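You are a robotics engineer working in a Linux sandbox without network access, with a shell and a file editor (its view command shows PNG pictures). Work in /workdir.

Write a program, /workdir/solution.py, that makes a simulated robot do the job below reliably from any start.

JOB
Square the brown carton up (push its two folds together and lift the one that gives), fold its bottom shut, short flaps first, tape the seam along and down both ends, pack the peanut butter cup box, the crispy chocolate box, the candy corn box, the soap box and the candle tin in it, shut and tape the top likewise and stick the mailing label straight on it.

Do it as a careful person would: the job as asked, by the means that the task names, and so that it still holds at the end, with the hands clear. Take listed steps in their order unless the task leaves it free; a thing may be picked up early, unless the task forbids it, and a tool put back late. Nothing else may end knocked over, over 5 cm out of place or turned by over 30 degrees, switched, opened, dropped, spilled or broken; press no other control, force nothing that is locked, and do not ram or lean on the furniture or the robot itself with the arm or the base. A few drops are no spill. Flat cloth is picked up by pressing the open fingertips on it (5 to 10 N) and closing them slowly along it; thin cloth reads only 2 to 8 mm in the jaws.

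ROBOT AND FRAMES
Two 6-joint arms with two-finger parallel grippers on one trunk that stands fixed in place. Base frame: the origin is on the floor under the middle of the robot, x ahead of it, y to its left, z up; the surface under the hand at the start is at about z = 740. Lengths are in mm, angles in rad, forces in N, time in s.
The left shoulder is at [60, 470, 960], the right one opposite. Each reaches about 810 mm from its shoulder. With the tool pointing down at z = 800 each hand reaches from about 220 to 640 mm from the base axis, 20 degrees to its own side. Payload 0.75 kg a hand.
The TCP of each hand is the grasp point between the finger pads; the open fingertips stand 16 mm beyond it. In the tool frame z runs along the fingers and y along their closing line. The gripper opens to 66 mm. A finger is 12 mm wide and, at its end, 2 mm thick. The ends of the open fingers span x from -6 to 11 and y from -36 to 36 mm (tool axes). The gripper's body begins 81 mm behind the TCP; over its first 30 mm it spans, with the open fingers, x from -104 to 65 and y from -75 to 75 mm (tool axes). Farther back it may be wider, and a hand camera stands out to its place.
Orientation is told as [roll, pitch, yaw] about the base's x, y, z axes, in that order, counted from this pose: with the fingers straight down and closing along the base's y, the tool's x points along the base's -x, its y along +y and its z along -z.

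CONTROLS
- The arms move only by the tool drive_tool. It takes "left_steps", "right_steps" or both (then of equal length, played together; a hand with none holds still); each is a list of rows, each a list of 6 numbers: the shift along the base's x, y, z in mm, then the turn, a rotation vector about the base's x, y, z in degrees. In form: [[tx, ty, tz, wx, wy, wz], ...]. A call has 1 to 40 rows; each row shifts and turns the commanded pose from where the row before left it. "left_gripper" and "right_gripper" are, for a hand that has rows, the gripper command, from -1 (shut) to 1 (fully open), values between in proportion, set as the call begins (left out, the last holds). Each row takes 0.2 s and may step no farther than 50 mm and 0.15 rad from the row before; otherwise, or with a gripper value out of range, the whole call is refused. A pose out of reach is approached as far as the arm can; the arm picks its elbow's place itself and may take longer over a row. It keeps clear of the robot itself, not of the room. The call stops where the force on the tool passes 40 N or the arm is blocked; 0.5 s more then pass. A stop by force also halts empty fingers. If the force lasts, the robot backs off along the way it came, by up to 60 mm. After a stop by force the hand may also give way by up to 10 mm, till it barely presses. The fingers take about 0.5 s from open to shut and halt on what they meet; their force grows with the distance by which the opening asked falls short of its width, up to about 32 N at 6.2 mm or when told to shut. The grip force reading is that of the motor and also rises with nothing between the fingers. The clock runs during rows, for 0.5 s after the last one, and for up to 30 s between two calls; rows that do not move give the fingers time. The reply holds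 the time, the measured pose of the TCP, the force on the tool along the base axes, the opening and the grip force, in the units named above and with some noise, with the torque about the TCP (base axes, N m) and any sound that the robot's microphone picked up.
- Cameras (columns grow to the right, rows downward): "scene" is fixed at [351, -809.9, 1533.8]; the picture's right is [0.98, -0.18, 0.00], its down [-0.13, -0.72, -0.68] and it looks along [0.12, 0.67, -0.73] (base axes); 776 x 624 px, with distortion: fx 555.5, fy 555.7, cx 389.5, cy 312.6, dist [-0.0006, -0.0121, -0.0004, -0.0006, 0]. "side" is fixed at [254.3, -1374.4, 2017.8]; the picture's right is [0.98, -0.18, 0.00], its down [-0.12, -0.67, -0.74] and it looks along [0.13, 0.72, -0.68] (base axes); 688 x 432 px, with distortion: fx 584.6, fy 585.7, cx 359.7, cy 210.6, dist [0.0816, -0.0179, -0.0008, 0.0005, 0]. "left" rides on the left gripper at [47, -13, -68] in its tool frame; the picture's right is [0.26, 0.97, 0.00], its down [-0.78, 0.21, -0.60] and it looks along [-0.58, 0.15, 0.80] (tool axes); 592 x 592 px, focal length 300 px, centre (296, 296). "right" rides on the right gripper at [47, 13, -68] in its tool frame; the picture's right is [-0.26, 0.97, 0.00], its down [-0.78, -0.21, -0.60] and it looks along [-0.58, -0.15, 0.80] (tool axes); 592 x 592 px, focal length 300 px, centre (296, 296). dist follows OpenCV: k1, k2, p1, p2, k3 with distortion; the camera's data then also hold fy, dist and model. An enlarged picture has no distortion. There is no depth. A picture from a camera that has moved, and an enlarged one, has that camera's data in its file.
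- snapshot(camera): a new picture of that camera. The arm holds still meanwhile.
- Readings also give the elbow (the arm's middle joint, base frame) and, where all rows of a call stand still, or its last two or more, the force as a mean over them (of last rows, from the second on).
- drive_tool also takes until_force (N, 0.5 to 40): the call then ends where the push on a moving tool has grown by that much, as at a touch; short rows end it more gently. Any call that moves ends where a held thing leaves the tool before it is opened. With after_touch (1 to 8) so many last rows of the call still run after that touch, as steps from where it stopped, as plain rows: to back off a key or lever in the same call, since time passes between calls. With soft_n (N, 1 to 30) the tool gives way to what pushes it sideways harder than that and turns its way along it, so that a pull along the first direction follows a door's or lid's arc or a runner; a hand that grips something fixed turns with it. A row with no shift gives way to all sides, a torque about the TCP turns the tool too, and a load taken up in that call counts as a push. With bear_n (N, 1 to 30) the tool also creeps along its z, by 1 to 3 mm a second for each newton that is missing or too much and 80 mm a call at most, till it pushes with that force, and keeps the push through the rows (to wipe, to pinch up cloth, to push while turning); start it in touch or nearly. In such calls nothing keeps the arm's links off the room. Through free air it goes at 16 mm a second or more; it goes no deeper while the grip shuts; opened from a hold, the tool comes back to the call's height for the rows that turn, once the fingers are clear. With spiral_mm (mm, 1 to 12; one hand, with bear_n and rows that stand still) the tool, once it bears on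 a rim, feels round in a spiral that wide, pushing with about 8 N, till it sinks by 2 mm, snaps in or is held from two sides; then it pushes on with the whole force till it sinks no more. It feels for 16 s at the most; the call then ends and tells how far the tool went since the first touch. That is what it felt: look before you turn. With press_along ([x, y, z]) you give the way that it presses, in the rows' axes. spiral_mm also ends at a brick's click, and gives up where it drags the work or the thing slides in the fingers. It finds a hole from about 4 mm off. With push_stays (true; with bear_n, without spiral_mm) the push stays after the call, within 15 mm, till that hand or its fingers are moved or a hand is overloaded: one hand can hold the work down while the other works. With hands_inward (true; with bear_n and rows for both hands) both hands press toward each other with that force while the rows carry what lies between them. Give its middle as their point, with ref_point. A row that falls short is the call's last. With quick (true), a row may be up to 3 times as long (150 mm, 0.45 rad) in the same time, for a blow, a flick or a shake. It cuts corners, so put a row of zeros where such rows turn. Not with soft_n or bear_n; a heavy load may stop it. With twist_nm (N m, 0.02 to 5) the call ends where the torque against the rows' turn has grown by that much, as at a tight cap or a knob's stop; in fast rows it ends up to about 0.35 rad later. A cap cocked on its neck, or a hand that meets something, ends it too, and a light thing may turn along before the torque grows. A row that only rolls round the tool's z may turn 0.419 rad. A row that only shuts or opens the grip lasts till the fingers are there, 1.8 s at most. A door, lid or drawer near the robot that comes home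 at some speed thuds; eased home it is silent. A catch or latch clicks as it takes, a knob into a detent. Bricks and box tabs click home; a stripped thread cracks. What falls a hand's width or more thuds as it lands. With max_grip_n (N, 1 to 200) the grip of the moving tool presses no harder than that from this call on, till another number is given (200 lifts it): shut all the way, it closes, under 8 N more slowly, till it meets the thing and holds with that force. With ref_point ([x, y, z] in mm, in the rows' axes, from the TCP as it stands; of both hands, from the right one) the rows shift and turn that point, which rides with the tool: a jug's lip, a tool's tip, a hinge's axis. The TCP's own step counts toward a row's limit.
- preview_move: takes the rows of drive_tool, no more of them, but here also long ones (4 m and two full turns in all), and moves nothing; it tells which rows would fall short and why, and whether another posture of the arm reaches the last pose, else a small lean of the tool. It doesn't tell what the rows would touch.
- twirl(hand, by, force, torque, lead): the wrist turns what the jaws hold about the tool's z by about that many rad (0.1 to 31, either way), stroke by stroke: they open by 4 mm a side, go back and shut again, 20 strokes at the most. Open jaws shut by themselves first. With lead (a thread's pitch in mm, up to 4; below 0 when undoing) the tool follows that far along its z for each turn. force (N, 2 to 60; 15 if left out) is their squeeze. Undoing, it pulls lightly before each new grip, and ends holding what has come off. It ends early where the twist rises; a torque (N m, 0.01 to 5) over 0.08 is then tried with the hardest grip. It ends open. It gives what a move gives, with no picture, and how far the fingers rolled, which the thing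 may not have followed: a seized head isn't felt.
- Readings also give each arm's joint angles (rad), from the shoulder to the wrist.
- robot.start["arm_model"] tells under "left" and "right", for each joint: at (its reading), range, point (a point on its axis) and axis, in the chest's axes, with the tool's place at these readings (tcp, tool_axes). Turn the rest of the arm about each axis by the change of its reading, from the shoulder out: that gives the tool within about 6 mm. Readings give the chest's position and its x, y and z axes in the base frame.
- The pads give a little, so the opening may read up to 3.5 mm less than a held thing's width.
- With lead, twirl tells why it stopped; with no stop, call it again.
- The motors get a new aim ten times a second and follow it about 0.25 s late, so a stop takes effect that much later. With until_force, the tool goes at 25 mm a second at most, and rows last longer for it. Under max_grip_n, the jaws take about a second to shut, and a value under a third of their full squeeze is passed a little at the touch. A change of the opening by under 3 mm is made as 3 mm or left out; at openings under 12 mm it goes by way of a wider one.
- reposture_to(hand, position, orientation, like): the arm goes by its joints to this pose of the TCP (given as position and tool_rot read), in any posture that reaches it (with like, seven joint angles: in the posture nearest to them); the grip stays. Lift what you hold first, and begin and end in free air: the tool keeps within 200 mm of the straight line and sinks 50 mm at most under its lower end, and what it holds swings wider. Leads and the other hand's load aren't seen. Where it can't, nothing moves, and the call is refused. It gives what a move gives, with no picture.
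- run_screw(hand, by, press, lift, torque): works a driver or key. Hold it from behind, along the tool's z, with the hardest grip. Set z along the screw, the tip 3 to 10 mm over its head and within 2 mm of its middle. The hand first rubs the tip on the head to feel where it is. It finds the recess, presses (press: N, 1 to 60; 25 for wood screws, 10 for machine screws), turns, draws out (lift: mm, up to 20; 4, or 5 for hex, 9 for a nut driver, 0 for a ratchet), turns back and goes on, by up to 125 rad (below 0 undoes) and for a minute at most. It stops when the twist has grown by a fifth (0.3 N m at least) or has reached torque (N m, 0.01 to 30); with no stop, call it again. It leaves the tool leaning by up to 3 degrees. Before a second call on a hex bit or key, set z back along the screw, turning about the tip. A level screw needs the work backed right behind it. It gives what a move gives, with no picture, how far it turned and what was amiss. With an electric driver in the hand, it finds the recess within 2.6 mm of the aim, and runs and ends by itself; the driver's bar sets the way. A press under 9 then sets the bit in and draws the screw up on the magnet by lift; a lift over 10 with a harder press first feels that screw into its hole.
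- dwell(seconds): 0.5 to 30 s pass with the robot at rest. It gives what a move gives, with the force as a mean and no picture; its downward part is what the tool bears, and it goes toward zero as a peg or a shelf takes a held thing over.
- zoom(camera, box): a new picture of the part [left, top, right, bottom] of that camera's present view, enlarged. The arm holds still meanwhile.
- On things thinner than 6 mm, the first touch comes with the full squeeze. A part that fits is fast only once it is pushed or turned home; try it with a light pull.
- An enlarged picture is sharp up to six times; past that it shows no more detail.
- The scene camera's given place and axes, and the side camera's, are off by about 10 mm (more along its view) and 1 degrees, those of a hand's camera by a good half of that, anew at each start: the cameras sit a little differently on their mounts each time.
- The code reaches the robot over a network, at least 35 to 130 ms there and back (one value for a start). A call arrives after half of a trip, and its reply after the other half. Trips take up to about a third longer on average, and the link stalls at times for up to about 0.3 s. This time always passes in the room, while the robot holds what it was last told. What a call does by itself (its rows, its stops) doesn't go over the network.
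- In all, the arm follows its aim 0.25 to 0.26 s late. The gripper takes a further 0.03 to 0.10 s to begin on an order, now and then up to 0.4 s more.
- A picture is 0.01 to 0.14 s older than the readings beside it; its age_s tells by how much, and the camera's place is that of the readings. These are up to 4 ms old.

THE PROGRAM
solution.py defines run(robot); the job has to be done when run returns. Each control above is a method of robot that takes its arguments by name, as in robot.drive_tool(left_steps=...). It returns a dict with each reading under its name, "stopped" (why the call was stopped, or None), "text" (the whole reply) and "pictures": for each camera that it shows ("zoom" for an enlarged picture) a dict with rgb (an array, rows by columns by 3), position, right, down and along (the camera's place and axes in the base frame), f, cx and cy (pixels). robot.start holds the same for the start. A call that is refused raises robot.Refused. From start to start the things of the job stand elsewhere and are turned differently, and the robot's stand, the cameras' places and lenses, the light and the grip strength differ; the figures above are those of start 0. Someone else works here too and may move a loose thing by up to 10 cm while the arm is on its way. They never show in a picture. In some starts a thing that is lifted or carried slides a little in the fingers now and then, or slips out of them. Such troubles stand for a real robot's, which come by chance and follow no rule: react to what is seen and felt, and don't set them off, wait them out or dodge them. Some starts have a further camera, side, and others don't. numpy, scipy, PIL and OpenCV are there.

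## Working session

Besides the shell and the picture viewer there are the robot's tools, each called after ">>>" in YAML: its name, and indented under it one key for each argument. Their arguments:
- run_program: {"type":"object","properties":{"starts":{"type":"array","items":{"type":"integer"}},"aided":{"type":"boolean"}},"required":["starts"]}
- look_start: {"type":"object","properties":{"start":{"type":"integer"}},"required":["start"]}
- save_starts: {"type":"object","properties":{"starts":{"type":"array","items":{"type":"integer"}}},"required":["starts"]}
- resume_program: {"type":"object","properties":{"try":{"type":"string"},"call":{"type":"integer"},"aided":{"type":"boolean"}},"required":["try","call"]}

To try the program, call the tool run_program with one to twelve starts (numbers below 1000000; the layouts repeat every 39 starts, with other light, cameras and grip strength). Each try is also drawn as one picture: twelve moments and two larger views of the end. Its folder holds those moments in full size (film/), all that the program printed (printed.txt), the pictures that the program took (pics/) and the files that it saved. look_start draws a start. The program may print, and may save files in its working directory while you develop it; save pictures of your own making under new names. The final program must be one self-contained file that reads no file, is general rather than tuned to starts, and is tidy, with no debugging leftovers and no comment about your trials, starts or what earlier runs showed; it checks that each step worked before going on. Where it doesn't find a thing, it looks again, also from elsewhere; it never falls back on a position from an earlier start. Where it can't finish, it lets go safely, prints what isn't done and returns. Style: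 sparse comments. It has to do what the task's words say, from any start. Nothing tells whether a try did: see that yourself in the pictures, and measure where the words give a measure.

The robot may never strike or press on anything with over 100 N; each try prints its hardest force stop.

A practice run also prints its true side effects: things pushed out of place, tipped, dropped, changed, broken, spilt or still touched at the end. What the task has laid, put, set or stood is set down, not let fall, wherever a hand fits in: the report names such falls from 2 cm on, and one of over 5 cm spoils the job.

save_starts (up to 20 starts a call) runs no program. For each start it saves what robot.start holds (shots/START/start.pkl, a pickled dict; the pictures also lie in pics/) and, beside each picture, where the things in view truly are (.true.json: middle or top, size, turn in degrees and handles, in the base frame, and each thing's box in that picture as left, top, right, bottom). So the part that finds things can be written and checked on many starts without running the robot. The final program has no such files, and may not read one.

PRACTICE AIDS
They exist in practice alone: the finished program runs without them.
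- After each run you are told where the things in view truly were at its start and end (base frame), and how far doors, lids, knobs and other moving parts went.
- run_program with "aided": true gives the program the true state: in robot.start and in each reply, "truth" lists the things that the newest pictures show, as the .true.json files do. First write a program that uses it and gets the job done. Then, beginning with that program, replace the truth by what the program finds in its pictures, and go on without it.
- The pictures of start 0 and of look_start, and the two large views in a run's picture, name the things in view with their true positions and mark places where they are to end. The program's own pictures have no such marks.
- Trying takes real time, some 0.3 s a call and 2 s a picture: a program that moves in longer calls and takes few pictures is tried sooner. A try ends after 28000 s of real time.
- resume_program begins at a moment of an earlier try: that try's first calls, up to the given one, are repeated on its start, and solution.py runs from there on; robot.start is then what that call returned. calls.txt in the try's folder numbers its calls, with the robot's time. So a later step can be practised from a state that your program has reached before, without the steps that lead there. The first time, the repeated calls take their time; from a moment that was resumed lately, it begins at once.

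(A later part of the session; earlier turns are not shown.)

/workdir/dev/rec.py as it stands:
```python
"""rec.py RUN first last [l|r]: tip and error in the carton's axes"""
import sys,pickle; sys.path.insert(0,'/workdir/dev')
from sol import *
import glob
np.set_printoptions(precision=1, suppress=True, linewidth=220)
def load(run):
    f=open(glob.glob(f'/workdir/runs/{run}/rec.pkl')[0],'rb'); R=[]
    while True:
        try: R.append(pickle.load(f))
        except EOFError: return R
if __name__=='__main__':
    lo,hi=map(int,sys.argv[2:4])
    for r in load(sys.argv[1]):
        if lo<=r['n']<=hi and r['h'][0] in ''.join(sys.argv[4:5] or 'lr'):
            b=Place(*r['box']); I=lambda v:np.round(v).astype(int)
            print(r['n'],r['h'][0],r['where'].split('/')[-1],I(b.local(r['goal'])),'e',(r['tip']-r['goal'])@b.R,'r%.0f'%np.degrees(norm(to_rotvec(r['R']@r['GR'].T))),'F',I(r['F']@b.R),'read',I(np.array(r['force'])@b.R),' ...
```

View /workdir/runs/123_start199/film.png

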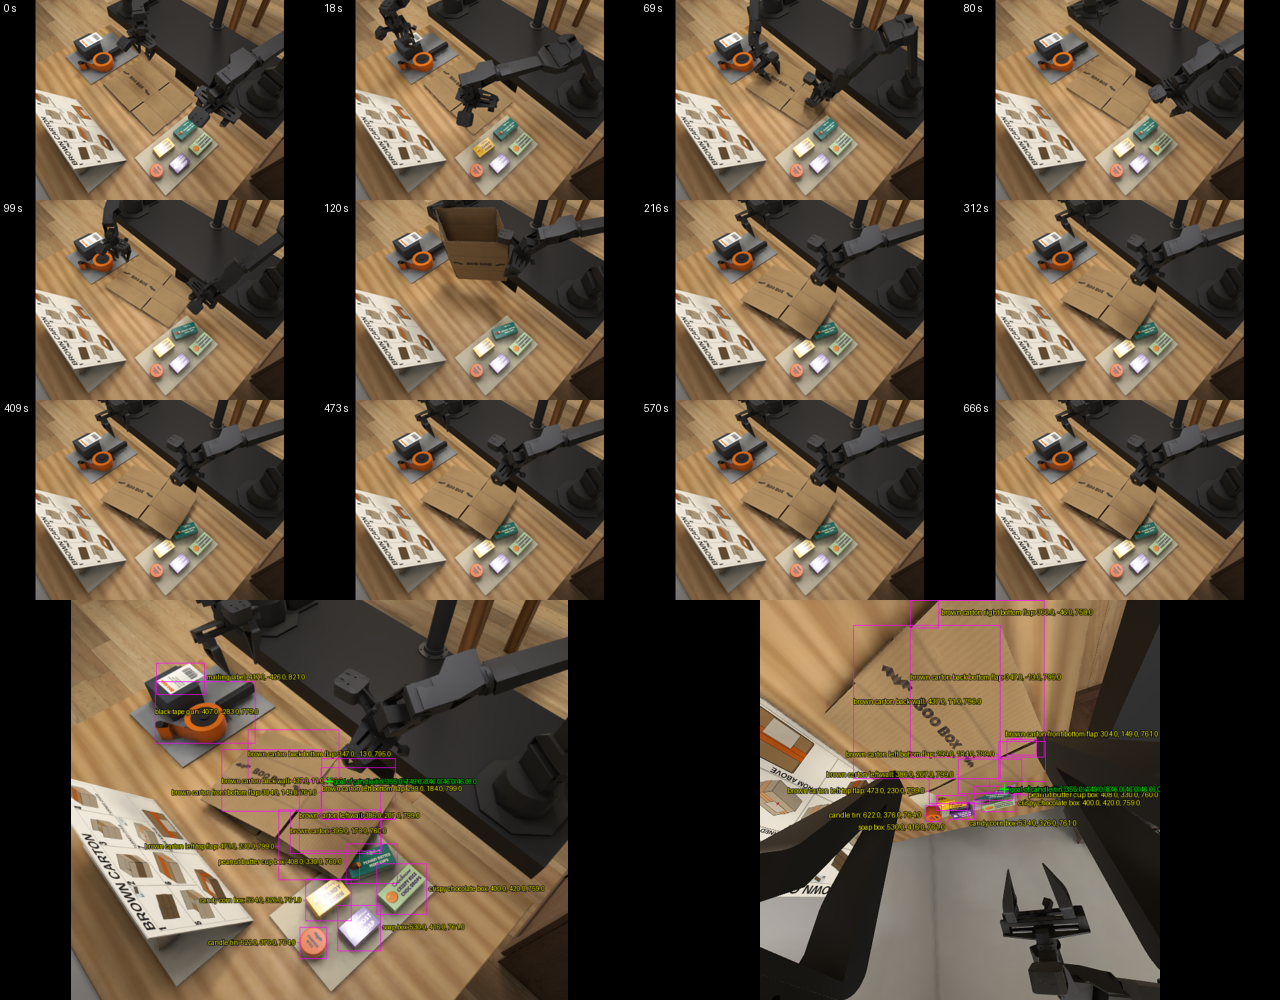

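```bash
cd /workdir && ls && wc -l src/* && ./py dev/rec.py 123_start199 30 75 lr
```

```text
build.py
dev
exp
last.sh
lg
mont.py
pics
py
runs
sh.sh
shots
sm
solution.py
src
src_aided_bak
src_bak_0200
src_bak_0330
src_bak_0430
src_bak_0510
src_bak_0630
start0
v
  203 src/a_geometry.py
  172 src/b_rig.py
   68 src/c1_things.py
  173 src/c2_vision.py
  208 src/c3_models.py
  246 src/d_paths.py
  108 src/e2_finding.py
  162 src/e_plan.py
  666 src/f_job.py
 2006 total
30 l approach [  0 110 766] e [ 1.1 -0.2 -0.1] r0 F [0 0 0] read [-2  3  1] o66 
31 l slide_flat [  0 110 752] e [ 0.1 -1.2  2. ] r0 F [ 0  0 -6] read [-3  5 11] o66 
31 r slide_flat [   0 -110  752] e [-2.  -1.4  2.9] r0 F [ 0  0 -6] read [-3 -7 19] o66 
32 l slide_flat [-65 106 752] e [9.4 2.9 0.8] r2 F [ 0  0 -6] read [ 6 -1  8] o66 
32 r slide_flat [ -19 -109  752] e [ 6.7 -0.6  4. ] r2 F [ 0  0 -6] read [0 0 8] o66 
33 l slide_flat [-65 106 772] e [-2.   0.5 -4.5] r1 F [0 0 0] read [ 3 -3 -2] o66 
33 r slide_flat [ -19 -109  772] e [-0.2 -3.9 -6.2] r1 F [0 0 0] read [ 3  1 -3] o66 
34 l rise [-65 106 850] e [ 1.  -0.1 -2.1] r0 F [0 0 0] read [ 0  0 -2] o66 
34 r rise [ -19 -109  850] e [ 2.2  0.7 -0.9] r1 F [0 0 0] read [ 0  0 -2] o66 
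35 l inspect [ -88  169 1004] e [ 1.3  1.1 -0.1] r0 F [0 0 0] read [ 0 -1 -2] o66 
35 r inspect [ -77 -175 1004] e [-1.  -2.5 -2.1] r0 F [0 0 0] read [3 3 0] o66 
38 l seek [ 67 317 941] e [-2.4  1.5 -1.3] r1 F [0 0 0] read [-1  0  0] o66 
40 l pick [ 67 317 941] e [-2.1  2.  -1.3] r0 F [0 0 0] read [0 0 1] o66 
41 l pick [100 274 860] e [0.1 4.1 1.5] r0 F [0 0 0] read [-3  2  0] o66 
42 l pick [100 274 800] e [-2.   1.8 -1.3] r0 F [0 0 0] read [0 0 1] o66 
43 l pick [100 274 800] e [ 0.8 -0.9  0.8] r0 F [0 0 0] read [-3  0  1] o66 
45 l pick [100 274 758] e [-1.6 -1.2 -0.7] r0 F [0 0 0] read [0 0 1] o66 
46 l pick [100 274 758] e [-1.4 -0.5 -1.3] r0 F [0 0 0] read [-1  2  4] o51 
47 l pick [100 274 813] e [ 0.8 -1.9 -1.2] r0 F [0 0 0] read [ 0  0 -3] o51 
48 l put_down [111 274 770] e [-0.6  0.6  0.2] r0 F [0 0 0] read [1 0 1] o51 
49 l put_down [111 274 757] e [-1.   0.8 -0.1] r1 F [0 0 0] read [-1  0  1] o51 
50 l put_down [111 274 757] e [-0.6  1.3 -0.4] r1 F [0 0 0] read [0 0 3] o66 
51 l put_down [111 274 828] e [ 3.2 -0.1  0. ] r1 F [0 0 0] read [ 1  0 -3] o66 
52 l rise [111 274 850] e [ 2.8 -0.4 -0.9] r1 F [0 0 0] read [ 0 -1 -3] o66 
52 r rise [ -76 -162 1004] e [-3.8 -3.6 -1. ] r0 F [0 0 0] read [ 1  1 -1] o66 
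53 l approach [  0 216 850] e [-1.4  0.5 -3.7] r0 F [0 0 0] read [ 4 -1 -2] o1 
53 r approach [   0 -182  850] e [-0.7 -0.1 -0.2] r0 F [0 0 0] read [-4 -3  0] o66 
54 l approach [  0 216 755] e [0.7 0.9 0.9] r1 F [0 0 0] read [-1  2  2] o1 
54 r approach [   0 -182  767] e [-1.4 -1.5  0. ] r0 F [0 0 0] read [2 1 1] o66 
55 r approach [   0 -182  767] e [ 0.1 -0.3  0.6] r0 F [0 0 0] read [-5 -2  1] o66 
56 l push_folds [  0 213 741] e [0.9 1.3 0.5] r0 F [0 0 0] read [-4  5  9] o1 
56 r push_folds [   0 -179  753] e [ 2.9 -1.8  0.1] r1 F [0 0 0] read [-3 -1  2] o66 
57 l push_folds [  0 213 741] e [0.9 0.6 0.7] r0 F [0 0 0] read [-6 10 15] o1 
57 r push_folds [   0 -179  753] e [-2.4  2.6 -2.5] r0 F [0 0 0] read [ 5  4 -3] o66 
58 l push_folds [  0 213 741] e [1.4 0.4 0.3] r0 F [0 0 0] read [-6 11 19] o1 
58 r push_folds [   0 -179  753] e [-0.3 -0.1 -2. ] r0 F [0 0 0] read [ 0 -1 -3] o66 
59 l push_folds [  0 213 741] e [1.3 0.6 0.2] r0 F [0 0 0] read [ 1  6 15] o0 
59 r push_folds [   0 -179  753] e [ 0.6  0.4 -0. ] r0 F [0 0 0] read [ 0  0 -3] o66 
60 l push_folds [  0 207 741] e [ 2.8  1.6 -0.3] r1 F [ 0 -4 -1] read [ 2 -2  1] o0 
60 r push_folds [   0 -173  753] e [-2.2  4.   2.4] r1 F [0 5 0] read [2 0 0] o66 
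61 l let_go [  3 208 741] e [-0.   0.   0.5] r0 F [0 0 0] read [ 1 -1  0] o0 
61 r let_go [  -2 -169  755] e [0.4 0.2 0. ] r0 F [0 0 0] read [ 3  1 -2] o66 
62 l let_go [  3 208 741] e [  2.6 -11.2  15.2] r3 F [0 0 0] read [-7  6 30] o58 
62 r let_go [  -2 -169  755] e [ 15. -34.  -2.] r2 F [0 0 0] read [  0 -14  -3] o66 
63 l let_go [  3 221 772] e [-1.2  3.4 -1.6] r1 F [0 0 0] read [ 2  0 -4] o65 
63 r let_go [  -2 -173  790] e [ 4.2 -7.4  1.8] r1 F [0 0 0] read [ 1 -3 -3] o66 
64 l rise [  3 221 850] e [ 2.5  3.1 -0.3] r1 F [0 0 0] read [ 0  3 -4] o65 
64 r rise [  -2 -173  850] e [10.  -7.5  4.8] r1 F [0 0 0] read [ 0 -3 -3] o66 
65 l rise [  3 221 850] e [ 2.5  3.5 -0.3] r1 F [0 0 0] read [ 0  3 -4] o65 
65 r rise [  -2 -173  850] e [ 9.9 -7.5  5. ] r1 F [0 0 0] read [ 0 -5 -4] o66 
66 l inspect [ -13  176 1004] e [4.1 2.8 1.9] r0 F [0 0 0] read [ 1  2 -4] o66 
66 r inspect [ -71 -162 1004] e [2.9 1.4 4. ] r0 F [0 0 0] read [4 1 0] o66 
71 l inspect [ -78  158 1004] e [-0.3  0.5 -1.7] r0 F [0 0 0] read [ 1 -3  1] o66 
71 r inspect [-126 -124 1004] e [ 0.2 -0.9 -2.2] r0 F [0 0 0] read [3 5 1] o66 
74 l inspect [  42  172 1004] e [-0.   0.5 -0.4] r0 F [0 0 0] read [-2  3 -1] o66 
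74 r inspect [ -17 -176 1004] e [ 0.3 -0.6 -0.3] r0 F [0 0 0] read [-3 -2 -1] o66 
```

```bash
cd /workdir && sed -n 1,330p src/f_job.py
```

```text
# ---------------------------------------------------------------- the job

class Job(Rig):
    def __init__(self, robot):
        super().__init__(robot)
        self.carton = self.expected = Carton(None, 'flat', 2, flap_angles(0, 0))
        self.bench = self.spot = self.gun_home = self.grasp = self.snug = self.held = self.fingers = self.wood = None
        self.attempt, self.lean, self.kinds, self.finished = 0, 0, (), set()

    # ------------------------------------------------------------ looking and moving about

    @property
    def box(self):
        return self.carton.place

    @property
    def rim(self):
        return RIM[self.carton.shape]

    def snapshot(self, hand):
        return View(self.arms[hand], self.call('snapshot', camera=hand)['pictures'][hand])

    def look(self, hands=HANDS):
        return [self.snapshot(h).prepare(self.fingers[h], self.wood[h]) for h in hands]

    def clear_height(self):
        return max(850, *(HEIGHT[carton.shape] + (-5 if min(carton.angles.values()) > 40 else 25)
                          for carton in (self.carton, self.expected)))

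    def approach(self, poses, **options):
        self.swing({h: raised(h, pose, self.clear_height()) for h, pose in poses.items()}, **options)
        self.move(poses, speed=22)
        self.settle(poses)

    def rise(self, hands=HANDS):
        for h in hands:
            self.arms[h].trim = ZERO
        self.move({h: raised(h, self.arms[h].goal, self.clear_height()) for h in hands})

    def withdraw(self, hand):
        free = Pose(self.arms[hand].goal.p + 12 * Z, self.arms[hand].goal.R)
        self.move({hand: [free, free.back(50)]}, speed=15)
        self.swing({hand: raised(hand, station(hand, 0), self.clear_height())})

    def expect(self, **changes):
        self.expected = self.carton._replace(**changes)

    def expect_flaps(self, kind, left, right):
        self.expect(angles={**self.carton.angles, (kind, 'left'): left, (kind, 'right'): right})
        self.kinds = (kind,)

    def inspect(self):
        """Both hands go to where they see the carton, and it is found anew."""
        self.rise()
        views, top = [], max(HEIGHT[self.carton.shape], HEIGHT[self.expected.shape])
        for turn in (0, 22, -18):
            self.swing(by_hand(lambda h: lookout(h, self.expected.place, top, turn)), left_gripper=1, right_gripper=1)
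            for h, arm in self.arms.items():
                if arm.adrift or arm.skew > 1.8:
                    self.reposture(h, arm.goal)
            views += self.look()
            carton = carton_in(views, self.expected, self.carton, self.kinds)
            if carton:
                self.carton, self.expected, self.kinds = carton, carton, ()
                return views
        raise Trouble('the carton is not to be seen')

    def seek(self, hand, name, model, place, turn, heading):
        """Looks for a thing that may have been moved, from up to three sides."""
        views, target = [], place.world(model.top)
        for side in (0, 35, -35):
            pose = watching(hand, target, heading + side, 110, target[2] + max(240, model.length))
            self.swing({hand: raised(hand, pose, 850)}, **{hand + '_gripper': 1})
            views += self.look([hand])
            with contextlib.suppress(Trouble):
                return found(views, model, place, 130, turn, name, 0.5)
        return found(views, model, place, 260, turn, name)

    def survey(self):
        """Calibrates the arms by their own pictures, and finds all things."""
        views = []
        for h in HANDS:
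            self.reposture(h, station(h, 0))
        for index in range(len(STATIONS)):
            self.swing(by_hand(lambda h: station(h, index, self.attempt)), left_gripper=1, right_gripper=1)
            views += [self.snapshot(h) for h in HANDS]
        own = by_hand(lambda h: [view for view in views if view.hand == h])
        self.fingers = by_hand(lambda h: fingers_in(own[h]))
        true = calibrated(views, self.fingers, by_hand(Calibration))
        self.wood = by_hand(lambda h: wood_in(own[h], self.fingers[h]))
        things = things_in([view.prepare(self.fingers[view.hand], self.wood[view.hand]) for view in views])
        for h, calibration in calibrated(views, self.fingers, true, things.values()).items():
            self.arms[h].recalibrate(calibration)
        places = {name: search(views, model, place, 8, 2, 1) for name, (model, place) in things.items()}
        self.bench = Bench(table_edge_in(views, places['carton']),
                           [(places['tool board'], TOOL_BOARD), (places['treat board'], TREAT_BOARD)],
                           places['tape gun'], places['label'], {treat: places[treat.name] for treat in TREATS})
        self.carton = self.expected = self.carton._replace(place=places['carton'])
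        self.gun_home, self.spot = self.bench.gun, self.bench.spot_for_bottom()
        self.inspect()

    # ------------------------------------------------------------ squaring and turning

    def slide_flat(self, spot):
        flat = self.box
        self.approach(by_hand(lambda h: on_flat(h, flat, 14)))
        self.expect(place=spot)
        self.move(by_hand(lambda h: on_flat(h, flat, 0, 6)), speed=6)
        self.move(both(lambda h, s: on_flat(h, flat.toward(spot, s), 0, 6), (0.5, 1)), speed=6, turn=1.5)
        self.move(by_hand(lambda h: on_flat(h, spot, 20)), speed=10)
        self.inspect()

    def square_up(self):
        """Pushes the folds together, lifts the right one, and shears the walls past square so that they stay."""
        lying = self.carton.shape == 'flat'
        for _ in range(2 * lying):
            spot = self.bench.spot_for_flat(self.box, self.spot)
            if not spot.near(self.box, 5, 2):
                self.slide_flat(spot)
        first = self.carton.slant
        flat = self.box.moved(0, 85 * cos(first) - 85)
        end = self.bench.dragged(flat, self.spot) if first < 60 else flat
        heights = {'left': 0, 'right': (0.5, 2, -1, 3.5, -2.5)[self.attempt % 5] if lying else -4}

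        def pose(h, angle, gap=0, above=0, force=1):
            place = flat.toward(end, np.interp(angle, [max(first, 31), max(first, 76) + 1], [0, 1]))
            return (backing if h == 'left' else raising)(place, angle, gap, above + heights[h], force)
        for treat in self.bench.grazed([pose('left', angle) for angle in steps(first, 90, 2)]):
            self.seek_treat(treat)
            self.pick(treat)
            self.put_down()
            self.rise()
        self.push_folds(pose, first, lying)
        if lying:
            self.lift_fold(pose, first)
            left = self.arms['left']
            heights['left'], left.trim = -left.error[2], left.trim * (1, 1, 0)
        self.expect(place=end.moved(0, 70), shape='tube', slant=92)
        if first < 31:
            self.move(both(pose, steps(max(first, 22), 31, 3)))
            self.settle(['left'], 1.2, Z)
        self.move(both(pose, steps(max(first, 31), 90, 3)))
        self.move({'left': [pose('left', 90, *way, 0) for way in ((25, 10), (90, 90), (150, 190))]})
        self.move({'right': [pose('right', angle) for angle in steps(90, 137, 4)]})
        self.wait(8)
        self.move({'right': [pose('right', angle, force=angle / 50 - 1.8) for angle in steps(135, 105, 6)]
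                   + [pose('right', 100, 10, 50, 0)]})
        self.inspect()

    def closing(self):
        """How much nearer to each other than asked the hands are, along the carton."""
        return (self.arms['left'].error - self.arms['right'].error) @ self.box.t

    def push_folds(self, pose, first, lying):
        self.approach(by_hand(lambda h: pose(h, first, 9, 14, 0)), left_gripper=-1, right_gripper=1)
        self.move(by_hand(lambda h: pose(h, first, 6, 0, 0)), speed=4)
        self.settle(HANDS * lying, 1.2)
        self.move(by_hand(lambda h: pose(h, first, force=0.3)), speed=3)
        if abs(self.closing()) > 13:
            self.move(by_hand(lambda h: pose(h, first, 15, 8, 0)), speed=6)
            raise Trouble('a finger has slipped over its fold')
        self.move(by_hand(lambda h: pose(h, first)))

    def lift_fold(self, pose, first):
        before = self.closing()
        self.move(both(pose, steps(first, 22, 2)))
        if not -4.5 < self.closing() - before < 12:
            self.move(both(lambda h, angle: pose(h, angle, force=0.3), steps(22, first, 3)))
            self.move(by_hand(lambda h: pose(h, first, 15, 8, 0)), speed=6)
            raise Trouble('the fold does not give')

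    def bear(self, loads):
        for arm in self.arms.values():
            arm.loads = loads

    def tip_up(self):
        """Takes the lying carton by its near short flaps and stands it on its far end."""
        box, spot, tube = self.box, self.spot, self.carton.shape == 'tube'
        depth = HALF_DEPTH + (FLAP if tube else SKIN)
        style = pinch_style(spot, depth)
        self.approach(by_hand(lambda h: pinching(h, box, depth, style, out=62)))
        self.move(both(lambda h, out: pinching(h, box, depth, style, out=out), (16, 0)), speed=12, turn=4)
        self.grip(HANDS, 0, 4, max_grip_n=200)
        self.expect(place=spot, shape='bottom up' if tube else 'upright')
        self.bear([(-Z, TIP)])
        self.move(both(lambda h, angle: pinching(h, box.toward(spot, angle / 90), depth, style, angle, 18),
                       steps(0, 90, 6)), speed=14, turn=4)
        self.bear([])
        self.move(by_hand(lambda h: pinching(h, spot, depth, style, 90, -1)), speed=4)
        self.grip(HANDS, 66, 3)
        top = HEIGHT[self.expected.shape]
        self.move(by_hand(lambda h: raised(h, pinching(h, spot, depth, style, 90, out=25), top - 15)))
        self.inspect()

    def twist(self, spot, distance, turn):
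        """Turns the standing carton on the table, by two of its corners, till it is that near the spot."""
        for _ in range(3):
            box, rim = self.box, self.rim
            if box.near(spot, distance, turn):
                return
            self.approach(by_hand(lambda h: caging(h, box, rim, 22, 10)))
            self.expect(place=spot)
            beyond = spot.moved(turn=np.clip(spot.yaw - box.yaw, -3, 3))
            self.move(by_hand(lambda h: caging(h, box, rim)), speed=8)
            self.move(both(lambda h, share: caging(h, box.toward(beyond, share), rim), steps(0, 1, 0.1)[1:]),
                      speed=10, turn=3)
            self.move(by_hand(lambda h: caging(h, beyond, rim, 25, 10)), speed=12)
            self.inspect()

    def tip_over(self):
        """Clamps the carton between the hands and lays it on a long side; again if it has slid."""
        self.twist(self.bench.spot_for_bottom(), 25, 12)
        self.spot = self.bench.spot_for_packing()
        spot = self.bench.spot_for_lying(self.spot)
        self.carry_to_lie(spot, 0)
        if self.carton.shape == 'on its side' and not self.box.near(spot, 40, 12):
            self.carry_to_lie(spot, 90)

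    def carry_to_lie(self, spot, first):
        box, force = self.box, 9

        def carrying(h, share):
            return clamping(h, box.toward(spot, share), first + (90 - first) * share, 18, force=force)
        self.approach(by_hand(lambda h: clamping(h, box, first, out=25)), left_gripper=0.33, right_gripper=0.33)
        self.move(by_hand(lambda h: [clamping(h, box, first, out=3), clamping(h, box, first, force=force)]), speed=6)
        self.expect(place=spot, shape='on its side', slant=92, angles=flap_angles(0, 0))
        self.bear([(-Z, TIP)])
        self.move(both(carrying, steps(0, 1, 0.07)), speed=10, turn=4)
        self.bear([])
        self.move(by_hand(lambda h: clamping(h, spot, 90, force=force)), speed=4)
        self.move(both(lambda h, out: clamping(h, spot, 90, out / 3, out), (3, 30)), speed=8)
        self.inspect()

    # ------------------------------------------------------------ folding

    def fold_short_flaps(self):
        """A flap stays down only when it has been bent well past level for a while; over the treats it cannot be."""
        self.twist(self.spot, 40, 20)
        box, rim = self.box, self.rim
        first = by_hand(lambda h: min(self.carton.angles['short', h], 85))
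        depths = {'left': 100 if self.carton.shape == 'upright' else 150, 'right': 150}

        def pose(h, share, out=0):
            return on_short_flap(h, box, rim, first[h] + (depths[h] - first[h]) * share, out)
        self.approach(by_hand(lambda h: pose(h, 0, 22)))
        self.expect_flaps('short', *(0.61 * depths[h] for h in HANDS))
        self.move(both(pose, steps(0, 1, 0.05)), speed=10)
        self.wait(10)
        self.move(both(lambda h, share: on_short_flap(h, box, rim, depths[h] * share, 6), steps(1, 0.55, 0.1)))
        self.inspect()

    def fold_long_flaps(self):
        box, rim = self.box, self.rim
        first = by_hand(lambda h: min(self.carton.angles['long', h], 60))

        def pose(h, share, out=0):
            return on_long_flap(h, box, rim, first[h] + (90 - first[h]) * share, out)
        self.approach(by_hand(lambda h: pose(h, 0, 28)), left_gripper=-1, right_gripper=-1)
        self.expect_flaps('long', 53, 53)
        self.move(both(pose, steps(0, 1, 0.08)), speed=10)
        self.hold_long_flaps(0)

    def fold_long_flaps_over_contents(self):
        """The short flap over the treats springs back, so it is held till the near long flap lies over it."""
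        box, rim, t = self.box, self.rim, 74

        def long(h, angle, **how):
            return on_long_flap(h, box, rim, angle, t=t, **how)

        def balance(angle):
            return flap_force(angle) * cos(angle)
        short, first = self.carton.angles['short', 'left'], by_hand(lambda h: min(self.carton.angles['long', h], 60))
        self.expect_flaps('long', 53, 53)
        self.expected.angles['short', 'left'] = 90
        angles = steps(first['right'], 90, 5)
        if first['right'] < 42:
            self.approach({'left': bracing(box, rim, short, 22), 'right': long('right', first['right'], out=28)},
                          left_gripper=1, right_gripper=-1)
            down = [bracing(box, rim, angle) for angle in steps(short, 97, 8)]
            self.move({'left': down + [bracing(box, rim, 97, gap=1)]}, speed=8)
            self.move({'left': [bracing(box, rim, 97, gap=1, side=balance(angle)) for angle in angles],
                       'right': [long('right', angle) for angle in angles]}, speed=8)
            free = bracing(box, rim, 88, 4)
            self.move({'left': [free, free + 90 * box.t + 35 * Z], 'right': long('right', 90, press=4)}, speed=15)
            self.rise(['left'])
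        else:
            self.approach({'right': long('right', first['right'], out=28)}, right_gripper=-1)
            self.move({'right': [long('right', angle, press=angle / 22) for angle in angles]}, speed=8)
        self.approach({'left': long('left', first['left'], out=28)}, left_gripper=-1)
        angles = steps(first['left'], 90, 5)
        self.move({'left': [long('left', angle) for angle in angles],
                   'right': [long('right', 90, press=4, side=0.6 * balance(angle)) for angle in angles]}, speed=8)
        self.hold_long_flaps(t)

    def hold_long_flaps(self, t):
        box, rim = self.box, self.rim
        self.move(by_hand(lambda h: on_long_flap(h, box, rim, 90, press=2, t=t)))
        self.wait(10)
        self.move(both(lambda h, angle: on_long_flap(h, box, rim, angle, 6, t=t), steps(90, 40, 10)))
        self.inspect()

    # ------------------------------------------------------------ taping

    def spot_gun(self):
        self.bench.gun = found(self.look(['right']), gun_model(), self.bench.gun, 130, 45, 'tape gun')
        return self.bench.gun

    def reach_for_gun(self):
        """Comes down over the handle, looking from two heights; tells whether it can be taken where it lies."""
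        if self.attempt:
            self.bench.gun = self.seek('right', 'tape gun', gun_model(), self.bench.gun, 90, 180)
        if self.bench.room_to_take(self.bench.gun, self.gun_home):
            self.swing({'right': Grasp().lying(self.bench.gun, 150)}, right_gripper=1)
            gun = self.spot_gun()
            for _ in range(3):
                if self.bench.room_to_take(gun, self.gun_home):
                    self.move({'right': Grasp().lying(gun, 60)})
                    self.settle(['right'])
                    if gun.near(gun := self.spot_gun(), 8, 4):
                        return True
        return False

    def slide_gun_home(self):
        """Takes the gun's handle from straight above and draws it back to its place, the head sliding."""
        self.rise(['right'])
        self.approach({'right': on_handle(self.bench.gun, 75)}, right_gripper=1)
        gun, home = self.spot_gun(), self.gun_home
        self.move({'right': [on_handle(gun, 75), on_handle(gun)]}, speed=8, right_gripper=0.5)
```

```bash
cd /workdir && ls runs/123_start199* runs/123_start199/film; sed -n 50,70p runs/123_start199/calls.txt | cut -c1-400; cat runs/123_start199/printed.txt | cut -c1-250 | head -40
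```

```text
runs/123_start199:
calls.txt
film
film.png
log.txt
pics
printed.txt
rec.pkl
solution.py
st
vw

runs/123_start199/film:
00_0s.png
01_18s.png
02_69s.png
03_80s.png
04_99s.png
05_120s.png
06_216s.png
07_312s.png
08_409s.png
09_473s.png
10_570s.png
11_666s.png
50 94.7 s drive_tool
51 95.8 s drive_tool
52 96.6 s drive_tool
53 99.4 s drive_tool
54 101.0 s drive_tool
55 101.8 s drive_tool
56 103.1 s drive_tool
57 103.9 s drive_tool
58 104.8 s drive_tool
59 105.5 s drive_tool
60 106.9 s drive_tool
61 107.7 s drive_tool
62 113.7 s drive_tool
63 115.2 s drive_tool
64 116.4 s drive_tool
65 117.2 s drive_tool
66 120.5 s drive_tool
67 121.3 s reposture_to
68 122.0 s reposture_to
69 122.1 s snapshot
70 122.2 s snapshot
Trying to square the carton up: stopped in row 3 (left hand): the force on the tool passed its limit at 43 N (the readings are from after the stop); the commanded pose is now the measured one
```

```bash
cd /workdir && sed -n 330,666p src/f_job.py
```

```text
        self.move({'right': [on_handle(gun, 75), on_handle(gun)]}, speed=8, right_gripper=0.5)
        self.grip(['right'], 0, 5, max_grip_n=200)
        self.move({'right': [on_handle(gun.toward(home, share), 10) for share in (0, 0.5, 1)] + [on_handle(home, 2)]},
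                  speed=6, turn=2)
        self.bench.gun = home
        self.grip(['right'], 50, 3)
        self.rise(['right'])

    def take_gun(self):
        if not self.reach_for_gun():
            self.slide_gun_home()
            if not self.reach_for_gun():
                raise Trouble('there is no room to take the tape gun')
        right, plain, gun = self.arms['right'], Grasp(), self.bench.gun
        self.move({'right': plain.lying(gun, 40)}, speed=12, right_gripper=0.5)
        self.move({'right': plain.lying(gun, 10)}, speed=8)
        self.settle(['right'])
        self.move({'right': plain.lying(gun)}, speed=4)
        self.grip(['right'], 0, 5, max_grip_n=200)
        if not 17 < right.opening < 31:
            raise Trouble('the handle of the tape gun is not in the hand')
        self.grasp = Grasp(4)
        right.loads = self.grasp.loads
        self.move({'right': [plain.lying(gun, above) for above in (25, 60, 100, 150)]}, speed=10)

    def return_gun(self):
        right, grasp, plain, home, top = self.arms['right'], self.grasp, Grasp(), self.gun_home, self.rim + SKIN
        t, z = self.box.local(right.goal.at(grasp.roller))[1:]
        seated = right.point is not TIP
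        if seated:
            way = [(t + 12 * np.sign(t), z + 18, np.interp(t, [-136, 136], [-10, 35]))]
            self.move({'right': grasp.rolling(self.box, *way[0])}, speed=6)
            self.withdraw('left')
            if t > -110:
                way += [(t + 20, top + 40, 25), (0, top + 50, 20), (-110, top + 50, 10)]
            self.move({'right': [grasp.rolling(self.box, *point) for point in way]}, speed=20, turn=4)
        right.point = TIP
        self.swing({'right': plain.lying(home, 180 if seated else 260)}, 4, 40)
        self.move({'right': [plain.lying(home, above) for above in (180, 130, 85, 50)]}, speed=15)
        self.settle(['right'])
        self.move({'right': [plain.lying(home, above) for above in (25, 2)]}, speed=5)
        right.loads, self.grasp, self.bench.gun = [], None, home
        self.move({'right': right.goal})
        self.grip(['right'], 52, 4)
        self.move({'right': [plain.lying(home, above) for above in (30, 70, 120)]}, speed=15)

    def hold_gun(self, twist):
        right = self.arms['right']
        self.grasp = Grasp(self.grasp.pivot, self.grasp.slide, twist)
        right.point, right.loads = self.grasp.roller, self.grasp.loads

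    def roll(self, points, force=ZERO, steer=()):
        """Rolls the gun through the points, the left hand pushing against it; the opening tells how far it twists."""
        left, right = self.arms.values()
        self.move({'left': Pose(left.goal.p, left.goal.R, left.goal.F * Z - 0.7 * force[1] * self.box.t),
                   'right': [self.grasp.rolling(self.box, *point, force) for point in points]}, speed=5, turn=1.6)
        if right.error[2] > 14:
            raise Trouble('the roller has left its track')
        self.hold_gun(4.3 * np.clip(right.opening - self.snug, 0, 2.2) * np.sign(130 - points[-1][0]))
        self.correct('right', [self.box.n, *steer], 0.5)

    def lay(self, track, inward, force, steer=()):
        """The tape rips off the roll every 20 mm; where that is not heard, the gun goes on a little, harder."""
        ahead = vec(*cross(X, inward)[1:], 0)
        for *point, rips in track:
            for nudge in range(3):
                self.roll([point + 2 * nudge * ahead], (force + 1.3 * nudge) * inward, steer)
                if self.heard.count('rip') >= rips:
                    break

    def face_wall(self, point, side):
        t, z, lean = point[:3]
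        self.move({'right': self.grasp.rolling(self.box, t + 11 * side, z, lean)}, speed=10, turn=3)
        self.settle(['right'], 3)

    def run_tape(self):
        box, rim, right = self.box, self.rim, self.arms['right']
        top = rim + SKIN
        first_end, seam, second_end = tape_track(top)
        self.swing({'right': self.grasp.rolling(box, -175, max(top - 30, 875), 0),
                    'left': watching('left', box.at(0, -130, top), box.yaw + 75, 290, top + 190)}, 4, 40)
        views = self.look()
        self.grasp, self.snug = grasp_in(views, views[1].tool), right.opening
        self.hold_gun(0)
        self.approach({'left': straddling(box, rim, 56)})
        self.move({'left': straddling(box, rim, 0, 10)}, speed=7)
        self.expect_flaps('long', 90, 90)

        t, z, lean = first_end[0][:3]
        self.face_wall(first_end[0], -1)
        self.roll([(t - 3, z, lean)], steer=[Z])
        self.heard = ''
        self.lay(first_end, Y, 5, [Z])
        z = seam[0][1]
        self.hold_gun(0)
        self.roll([(-139, top - 6, -1), (-139, z + 12, 5)])
        self.roll([(-108, z + 10, 4)], steer=[box.t])
        right.trim, self.heard = right.trim * (1, 1, 0), ''
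        self.lay(seam[:3], -Z, 9)
        if 'rip' not in self.heard:
            raise Trouble('no tape comes off the roll')
        self.withdraw('left')
        self.lay(seam[3:], -Z, 11)
        self.roll([(116, z + 8, 36), (148, z + 8, 36)])

        t, z, lean = second_end[0][:3]
        self.face_wall(second_end[0], 1)
        self.approach({'left': steadying(box, rim, 14)})
        self.move({'left': steadying(box, rim, 0, 10)}, speed=6)
        self.roll([(t + 3, z, lean)], steer=[Z])
        self.heard = ''
        self.lay(second_end[:1], -Y, 5, [Z])
        self.roll([(t + 9, z, lean), (t + 7, *second_end[1][1:3])])
        self.lay(second_end[1:], -Y, 5, [Z])
        self.heard = ''
        for lean in (36, 32, 28):
            if 'snap' not in self.heard:
                self.roll([(t, top - 43, lean)], -5 * Y, [Z])

    def tape(self):
        self.twist(self.bench.spot_for_taping(self.box, self.rim), 12, 3)
        self.take_gun()
        self.run_tape()
        self.return_gun()
        views, top = self.inspect(), self.rim + SKIN
        self.swing(by_hand(lambda h: facing_end(h, self.box, top)))
        if bare_spots(views + self.look(), self.box, top) > (self.attempt > 1):
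            raise Trouble('the tape does not cover the seam and both ends')
        self.carton.angles.update(flap_angles(92, 90))
        self.finished.add(self.carton.shape)

    # ------------------------------------------------------------ packing

    def seek_treat(self, treat):
        place = self.bench.treats[treat]
        model, heading = treat_model(treat, self.bench.level(place)), bearing(SHOULDER['left'] - place.at())
        self.bench.treats[treat] = self.seek('left', treat.name, model, place, treat_turn(treat), heading)

    def pick(self, treat):
        """Comes down on the treat, looking once more from just above it."""
        left, treats = self.arms['left'], self.bench.treats
        for _ in range(4):
            place, level = treats[treat], self.bench.level(treats[treat])
            pose, self.lean = picking(treat, place, level)
            if norm((left.goal.p - pose.p)[:2]) > 20:
                self.move({'left': raised('left', left.goal, 860)})
                self.swing({'left': raised('left', pose, 860)})
            self.move({'left': pose + 42 * Z})
            self.settle(['left'])
            views = self.look(['left'])
            treats[treat] = found(views, treat_model(treat, level), place, 130, treat_turn(treat), treat.name)
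            if norm(treats[treat].c - place.c) < 3 and abs(wrap(treats[treat].yaw - place.yaw, 180)) < 5:
                break
        self.move({'left': pose}, speed=8)
        if left.error[2] < -7:
            raise Trouble(f'a finger has landed on the {treat.name}')
        self.grip(['left'], 0, 3, max_grip_n=18)
        self.held = treat
        self.check_held()
        self.move({'left': pose + 55 * Z}, speed=12)
        self.check_held()

    def check_held(self):
        if not -5 < self.arms['left'].opening - self.held.width < 3:
            raise Trouble(f'the {self.held.name} is not in the hand')

    def put_down(self):
        """Sets the treat that is held down on a free spot near the left shoulder."""
        treat, lean = self.held, self.lean
        spot = self.bench.spot_for_treat(treat, lean, room_needed(self.carton))
        R = self.arms['left'].goal.R @ leaning(0, lean).T if lean == treat.lean else spot.R
        pose = holding(treat, spot.at(z=self.bench.level(spot)), rot(Z, spot.yaw + 180 * (R[:, 0] @ spot.n < 0)), lean)
        self.move({'left': [raised('left', pose + 55 * Z, self.arms['left'].tip[2]), pose + 12 * Z]}, speed=18)
        self.settle(['left'])
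        self.move({'left': pose + -Z}, speed=4)
        self.held, self.bench.treats[treat] = None, spot
        self.grip(['left'], 66, 3)
        self.move({'left': pose + 70 * Z})

    def pack(self, treat):
        self.seek_treat(treat)
        for _ in range(3):
            self.pick(treat)
            if self.lean == treat.lean:
                return self.stow(treat)
            self.put_down()

    def stow(self, treat):
        box, floor, entry = self.box, TABLE + 7.5 + treat.base, 42 + treat.offset
        self.move({'left': raised('left', self.arms['left'].goal, 975)})
        self.swing({'left': stowing(treat, box, entry, 942)})
        self.settle(['left'])
        self.check_held()
        self.move({'left': stowing(treat, box, entry if treat.offset else treat.t, floor + 40)}, speed=20)
        self.move({'left': stowing(treat, box, treat.t - 8, floor + 8)}, speed=10)
        self.settle(['left'])
        self.move({'left': stowing(treat, box, treat.t, floor - 1)}, speed=4)
        self.check_held()
        self.held = None
        self.grip(['left'], treat.width + 9, 3)
        self.move({'left': stowing(treat, box, treat.t, floor + 25)}, speed=8)
        self.move({'left': stowing(treat, box, entry if treat.offset else treat.t, floor + 60)}, left_gripper=1)
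        views = self.look(['left'])
        self.move({'left': stowing(treat, box, entry, 938)})
        bed = box.moved(treat.n, treat.t, 90)
        found(views, treat_model(treat, floor), bed, 30, treat_turn(treat) / 3, treat.name, 0.25)
        del self.bench.treats[treat]
        self.finished.add(treat)
        self.inspect()

    # ------------------------------------------------------------ labelling

    @property
    def label_spot(self):
        return self.box.moved(-40, 0, 90)

    def lay_label(self):
        top, spot, label = self.rim + SKIN, self.label_spot, self.bench.label
        label = self.bench.label = self.seek('right', 'label', label_model(), label, 40, label.yaw + 180)
        self.approach({'right': holding_label(label, LABEL_Z, 35)}, right_gripper=0.55)
        self.move({'right': holding_label(label, LABEL_Z, 0, -2)}, speed=8)
        self.settle(['right'], 1.5)
        self.grip(['right'], 0, 4, max_grip_n=200)
        peeling = [holding_label(label, LABEL_Z, *way) for way in ((-5, 20), (-14, 55), (-14, 115))]
        self.move({'right': peeling}, speed=10)
        self.swing({'right': holding_label(spot, top, -24, 95), 'left': patting(spot, top, 90, 110)}, arch=50)
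        self.move({'right': holding_label(spot, top, -24, 66)})
        self.settle(['right'], 1.5)
        views = self.look()
        hold = hold_in(views, views[1].tool)

        def laying(*ways):
            return {'right': [holding_label(spot, top, *way, hold) for way in ways]}
        self.move(laying((-24, 66)))
        self.settle(['right'], 1.5)
        self.move(laying((-24, 55), (-12, 35), (-4, 18), (0, 2)), speed=5)
        self.finished.add('label laid')
        self.move({'left': patting(spot, top, 38, 15)}, left_gripper=0.3)
        self.pat(spot, 38)
        self.pat(spot, 0)
        self.grip(['right'], 16)
        self.move(laying((30, 0), (60, 10)), speed=6)
        self.move(laying((110, 90)))
        self.pat(spot, -38)

    def find_stuck_label(self):
        return found(self.inspect(), stuck_label_model(self.rim + SKIN), self.label_spot, 40, 30, 'label on the carton')

    def press_label(self):
        stuck = self.find_stuck_label()
        self.swing({'left': patting(stuck, self.rim + SKIN, 38, 50)}, left_gripper=0.3)
        for along in (38, 0, -38):
            self.pat(stuck, along)
        crooked = abs(wrap(self.find_stuck_label().yaw - self.box.yaw, 90))
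        print(f'The label is {crooked:.1f} degrees off straight.')
        self.finished.add('label')

    def pat(self, spot, along):
        top = self.rim + SKIN
        self.move({'left': [raised('left', self.arms['left'].goal, top + 20), patting(spot, top, along, 20)]}, speed=12)
        self.move({'left': patting(spot, top, along, 0, 6)}, speed=7)

    # ------------------------------------------------------------ the steps

    def let_go(self):
        """Puts down what the hands hold, and takes them clear of the carton."""
        left, right = self.arms.values()
        if self.grasp and right.opening > 17:
            self.return_gun()
        if self.held and abs(left.opening - self.held.width) < 5:
            self.rise(['left'])
            self.put_down()
        if self.grasp:
            self.bench.gun = Place(*right.tip[:2], self.gun_home.yaw).moved(100)
        if self.held:
            self.bench.treats[self.held] = Place(*left.tip[:2], 0)
        self.grasp = self.held = None
        for arm in self.arms.values():
            arm.loads, arm.point, arm.trim = [], TIP, ZERO
        self.move(by_hand(lambda h: self.arms[h].goal.back(0)))
        self.grip(HANDS, 66, 3)
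        self.move(by_hand(lambda h: self.arms[h].goal.back(25) + 10 * Z), speed=8)
        self.rise()

    def goals(self):
        """What is to be done, in its order; whether it is done; and the action that does it."""
        stage, angles = SHAPES.index(self.carton.shape), self.carton.angles

        def folded(shape, kind, left, right):
            bent = angles[kind, 'left'] > left and angles[kind, 'right'] > right
            return stage > SHAPES.index(shape) or self.carton.shape == shape and bent
        return [('find the things', self.bench is not None, self.survey),
                ('square the carton up', self.carton.slant > 80, self.square_up),
                ('stand it bottom up', stage >= 2, self.tip_up),
                ("fold the bottom's short flaps", folded('bottom up', 'short', 87, 87), self.fold_short_flaps),
                ("fold the bottom's long flaps", folded('bottom up', 'long', 42, 42), self.fold_long_flaps),
                ('tape the bottom', 'bottom up' in self.finished, self.tape),
                ('lay the carton on its side', stage >= 3, self.tip_over),
                ('stand it upright', stage == 4, self.tip_up),
                *[(f'pack the {t.name}', t in self.finished, functools.partial(self.pack, t)) for t in TREATS],
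                ("fold the top's short flaps", folded('upright', 'short', 40, 87), self.fold_short_flaps),
                ("fold the top's long flaps", folded('upright', 'long', 42, 42), self.fold_long_flaps_over_contents),
                ('tape the top', 'upright' in self.finished, self.tape),
                ('lay the label on it', 'label laid' in self.finished, self.lay_label),
                ('press the label down', 'label' in self.finished, self.press_label)]

    def recover(self):
        for _ in range(6):
            with contextlib.suppress(Trouble):
                self.let_go()
                if self.bench:
                    self.inspect()
                return True
        return False

    def work_on(self, name, action):
        """Tells whether the work can go on afterwards."""
        try:
            action()
        except Trouble as trouble:
            print(f'Trying to {name}: {trouble}')
            return self.recover()
        return True

    def work(self):
        tries = collections.Counter()
        while left := [(name, action) for name, done, action in self.goals() if not done]:
            name, action = left[0]
            self.attempt = tries[name]
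            tries[name] += 1
            if self.attempt == 7 or not self.work_on(name, action):
                return [name for name, _ in left]


def run(robot):
    undone = Job(robot).work()
    print('Not done: ' + ', '.join(undone) + '.' if undone else 'The job is done.')
```

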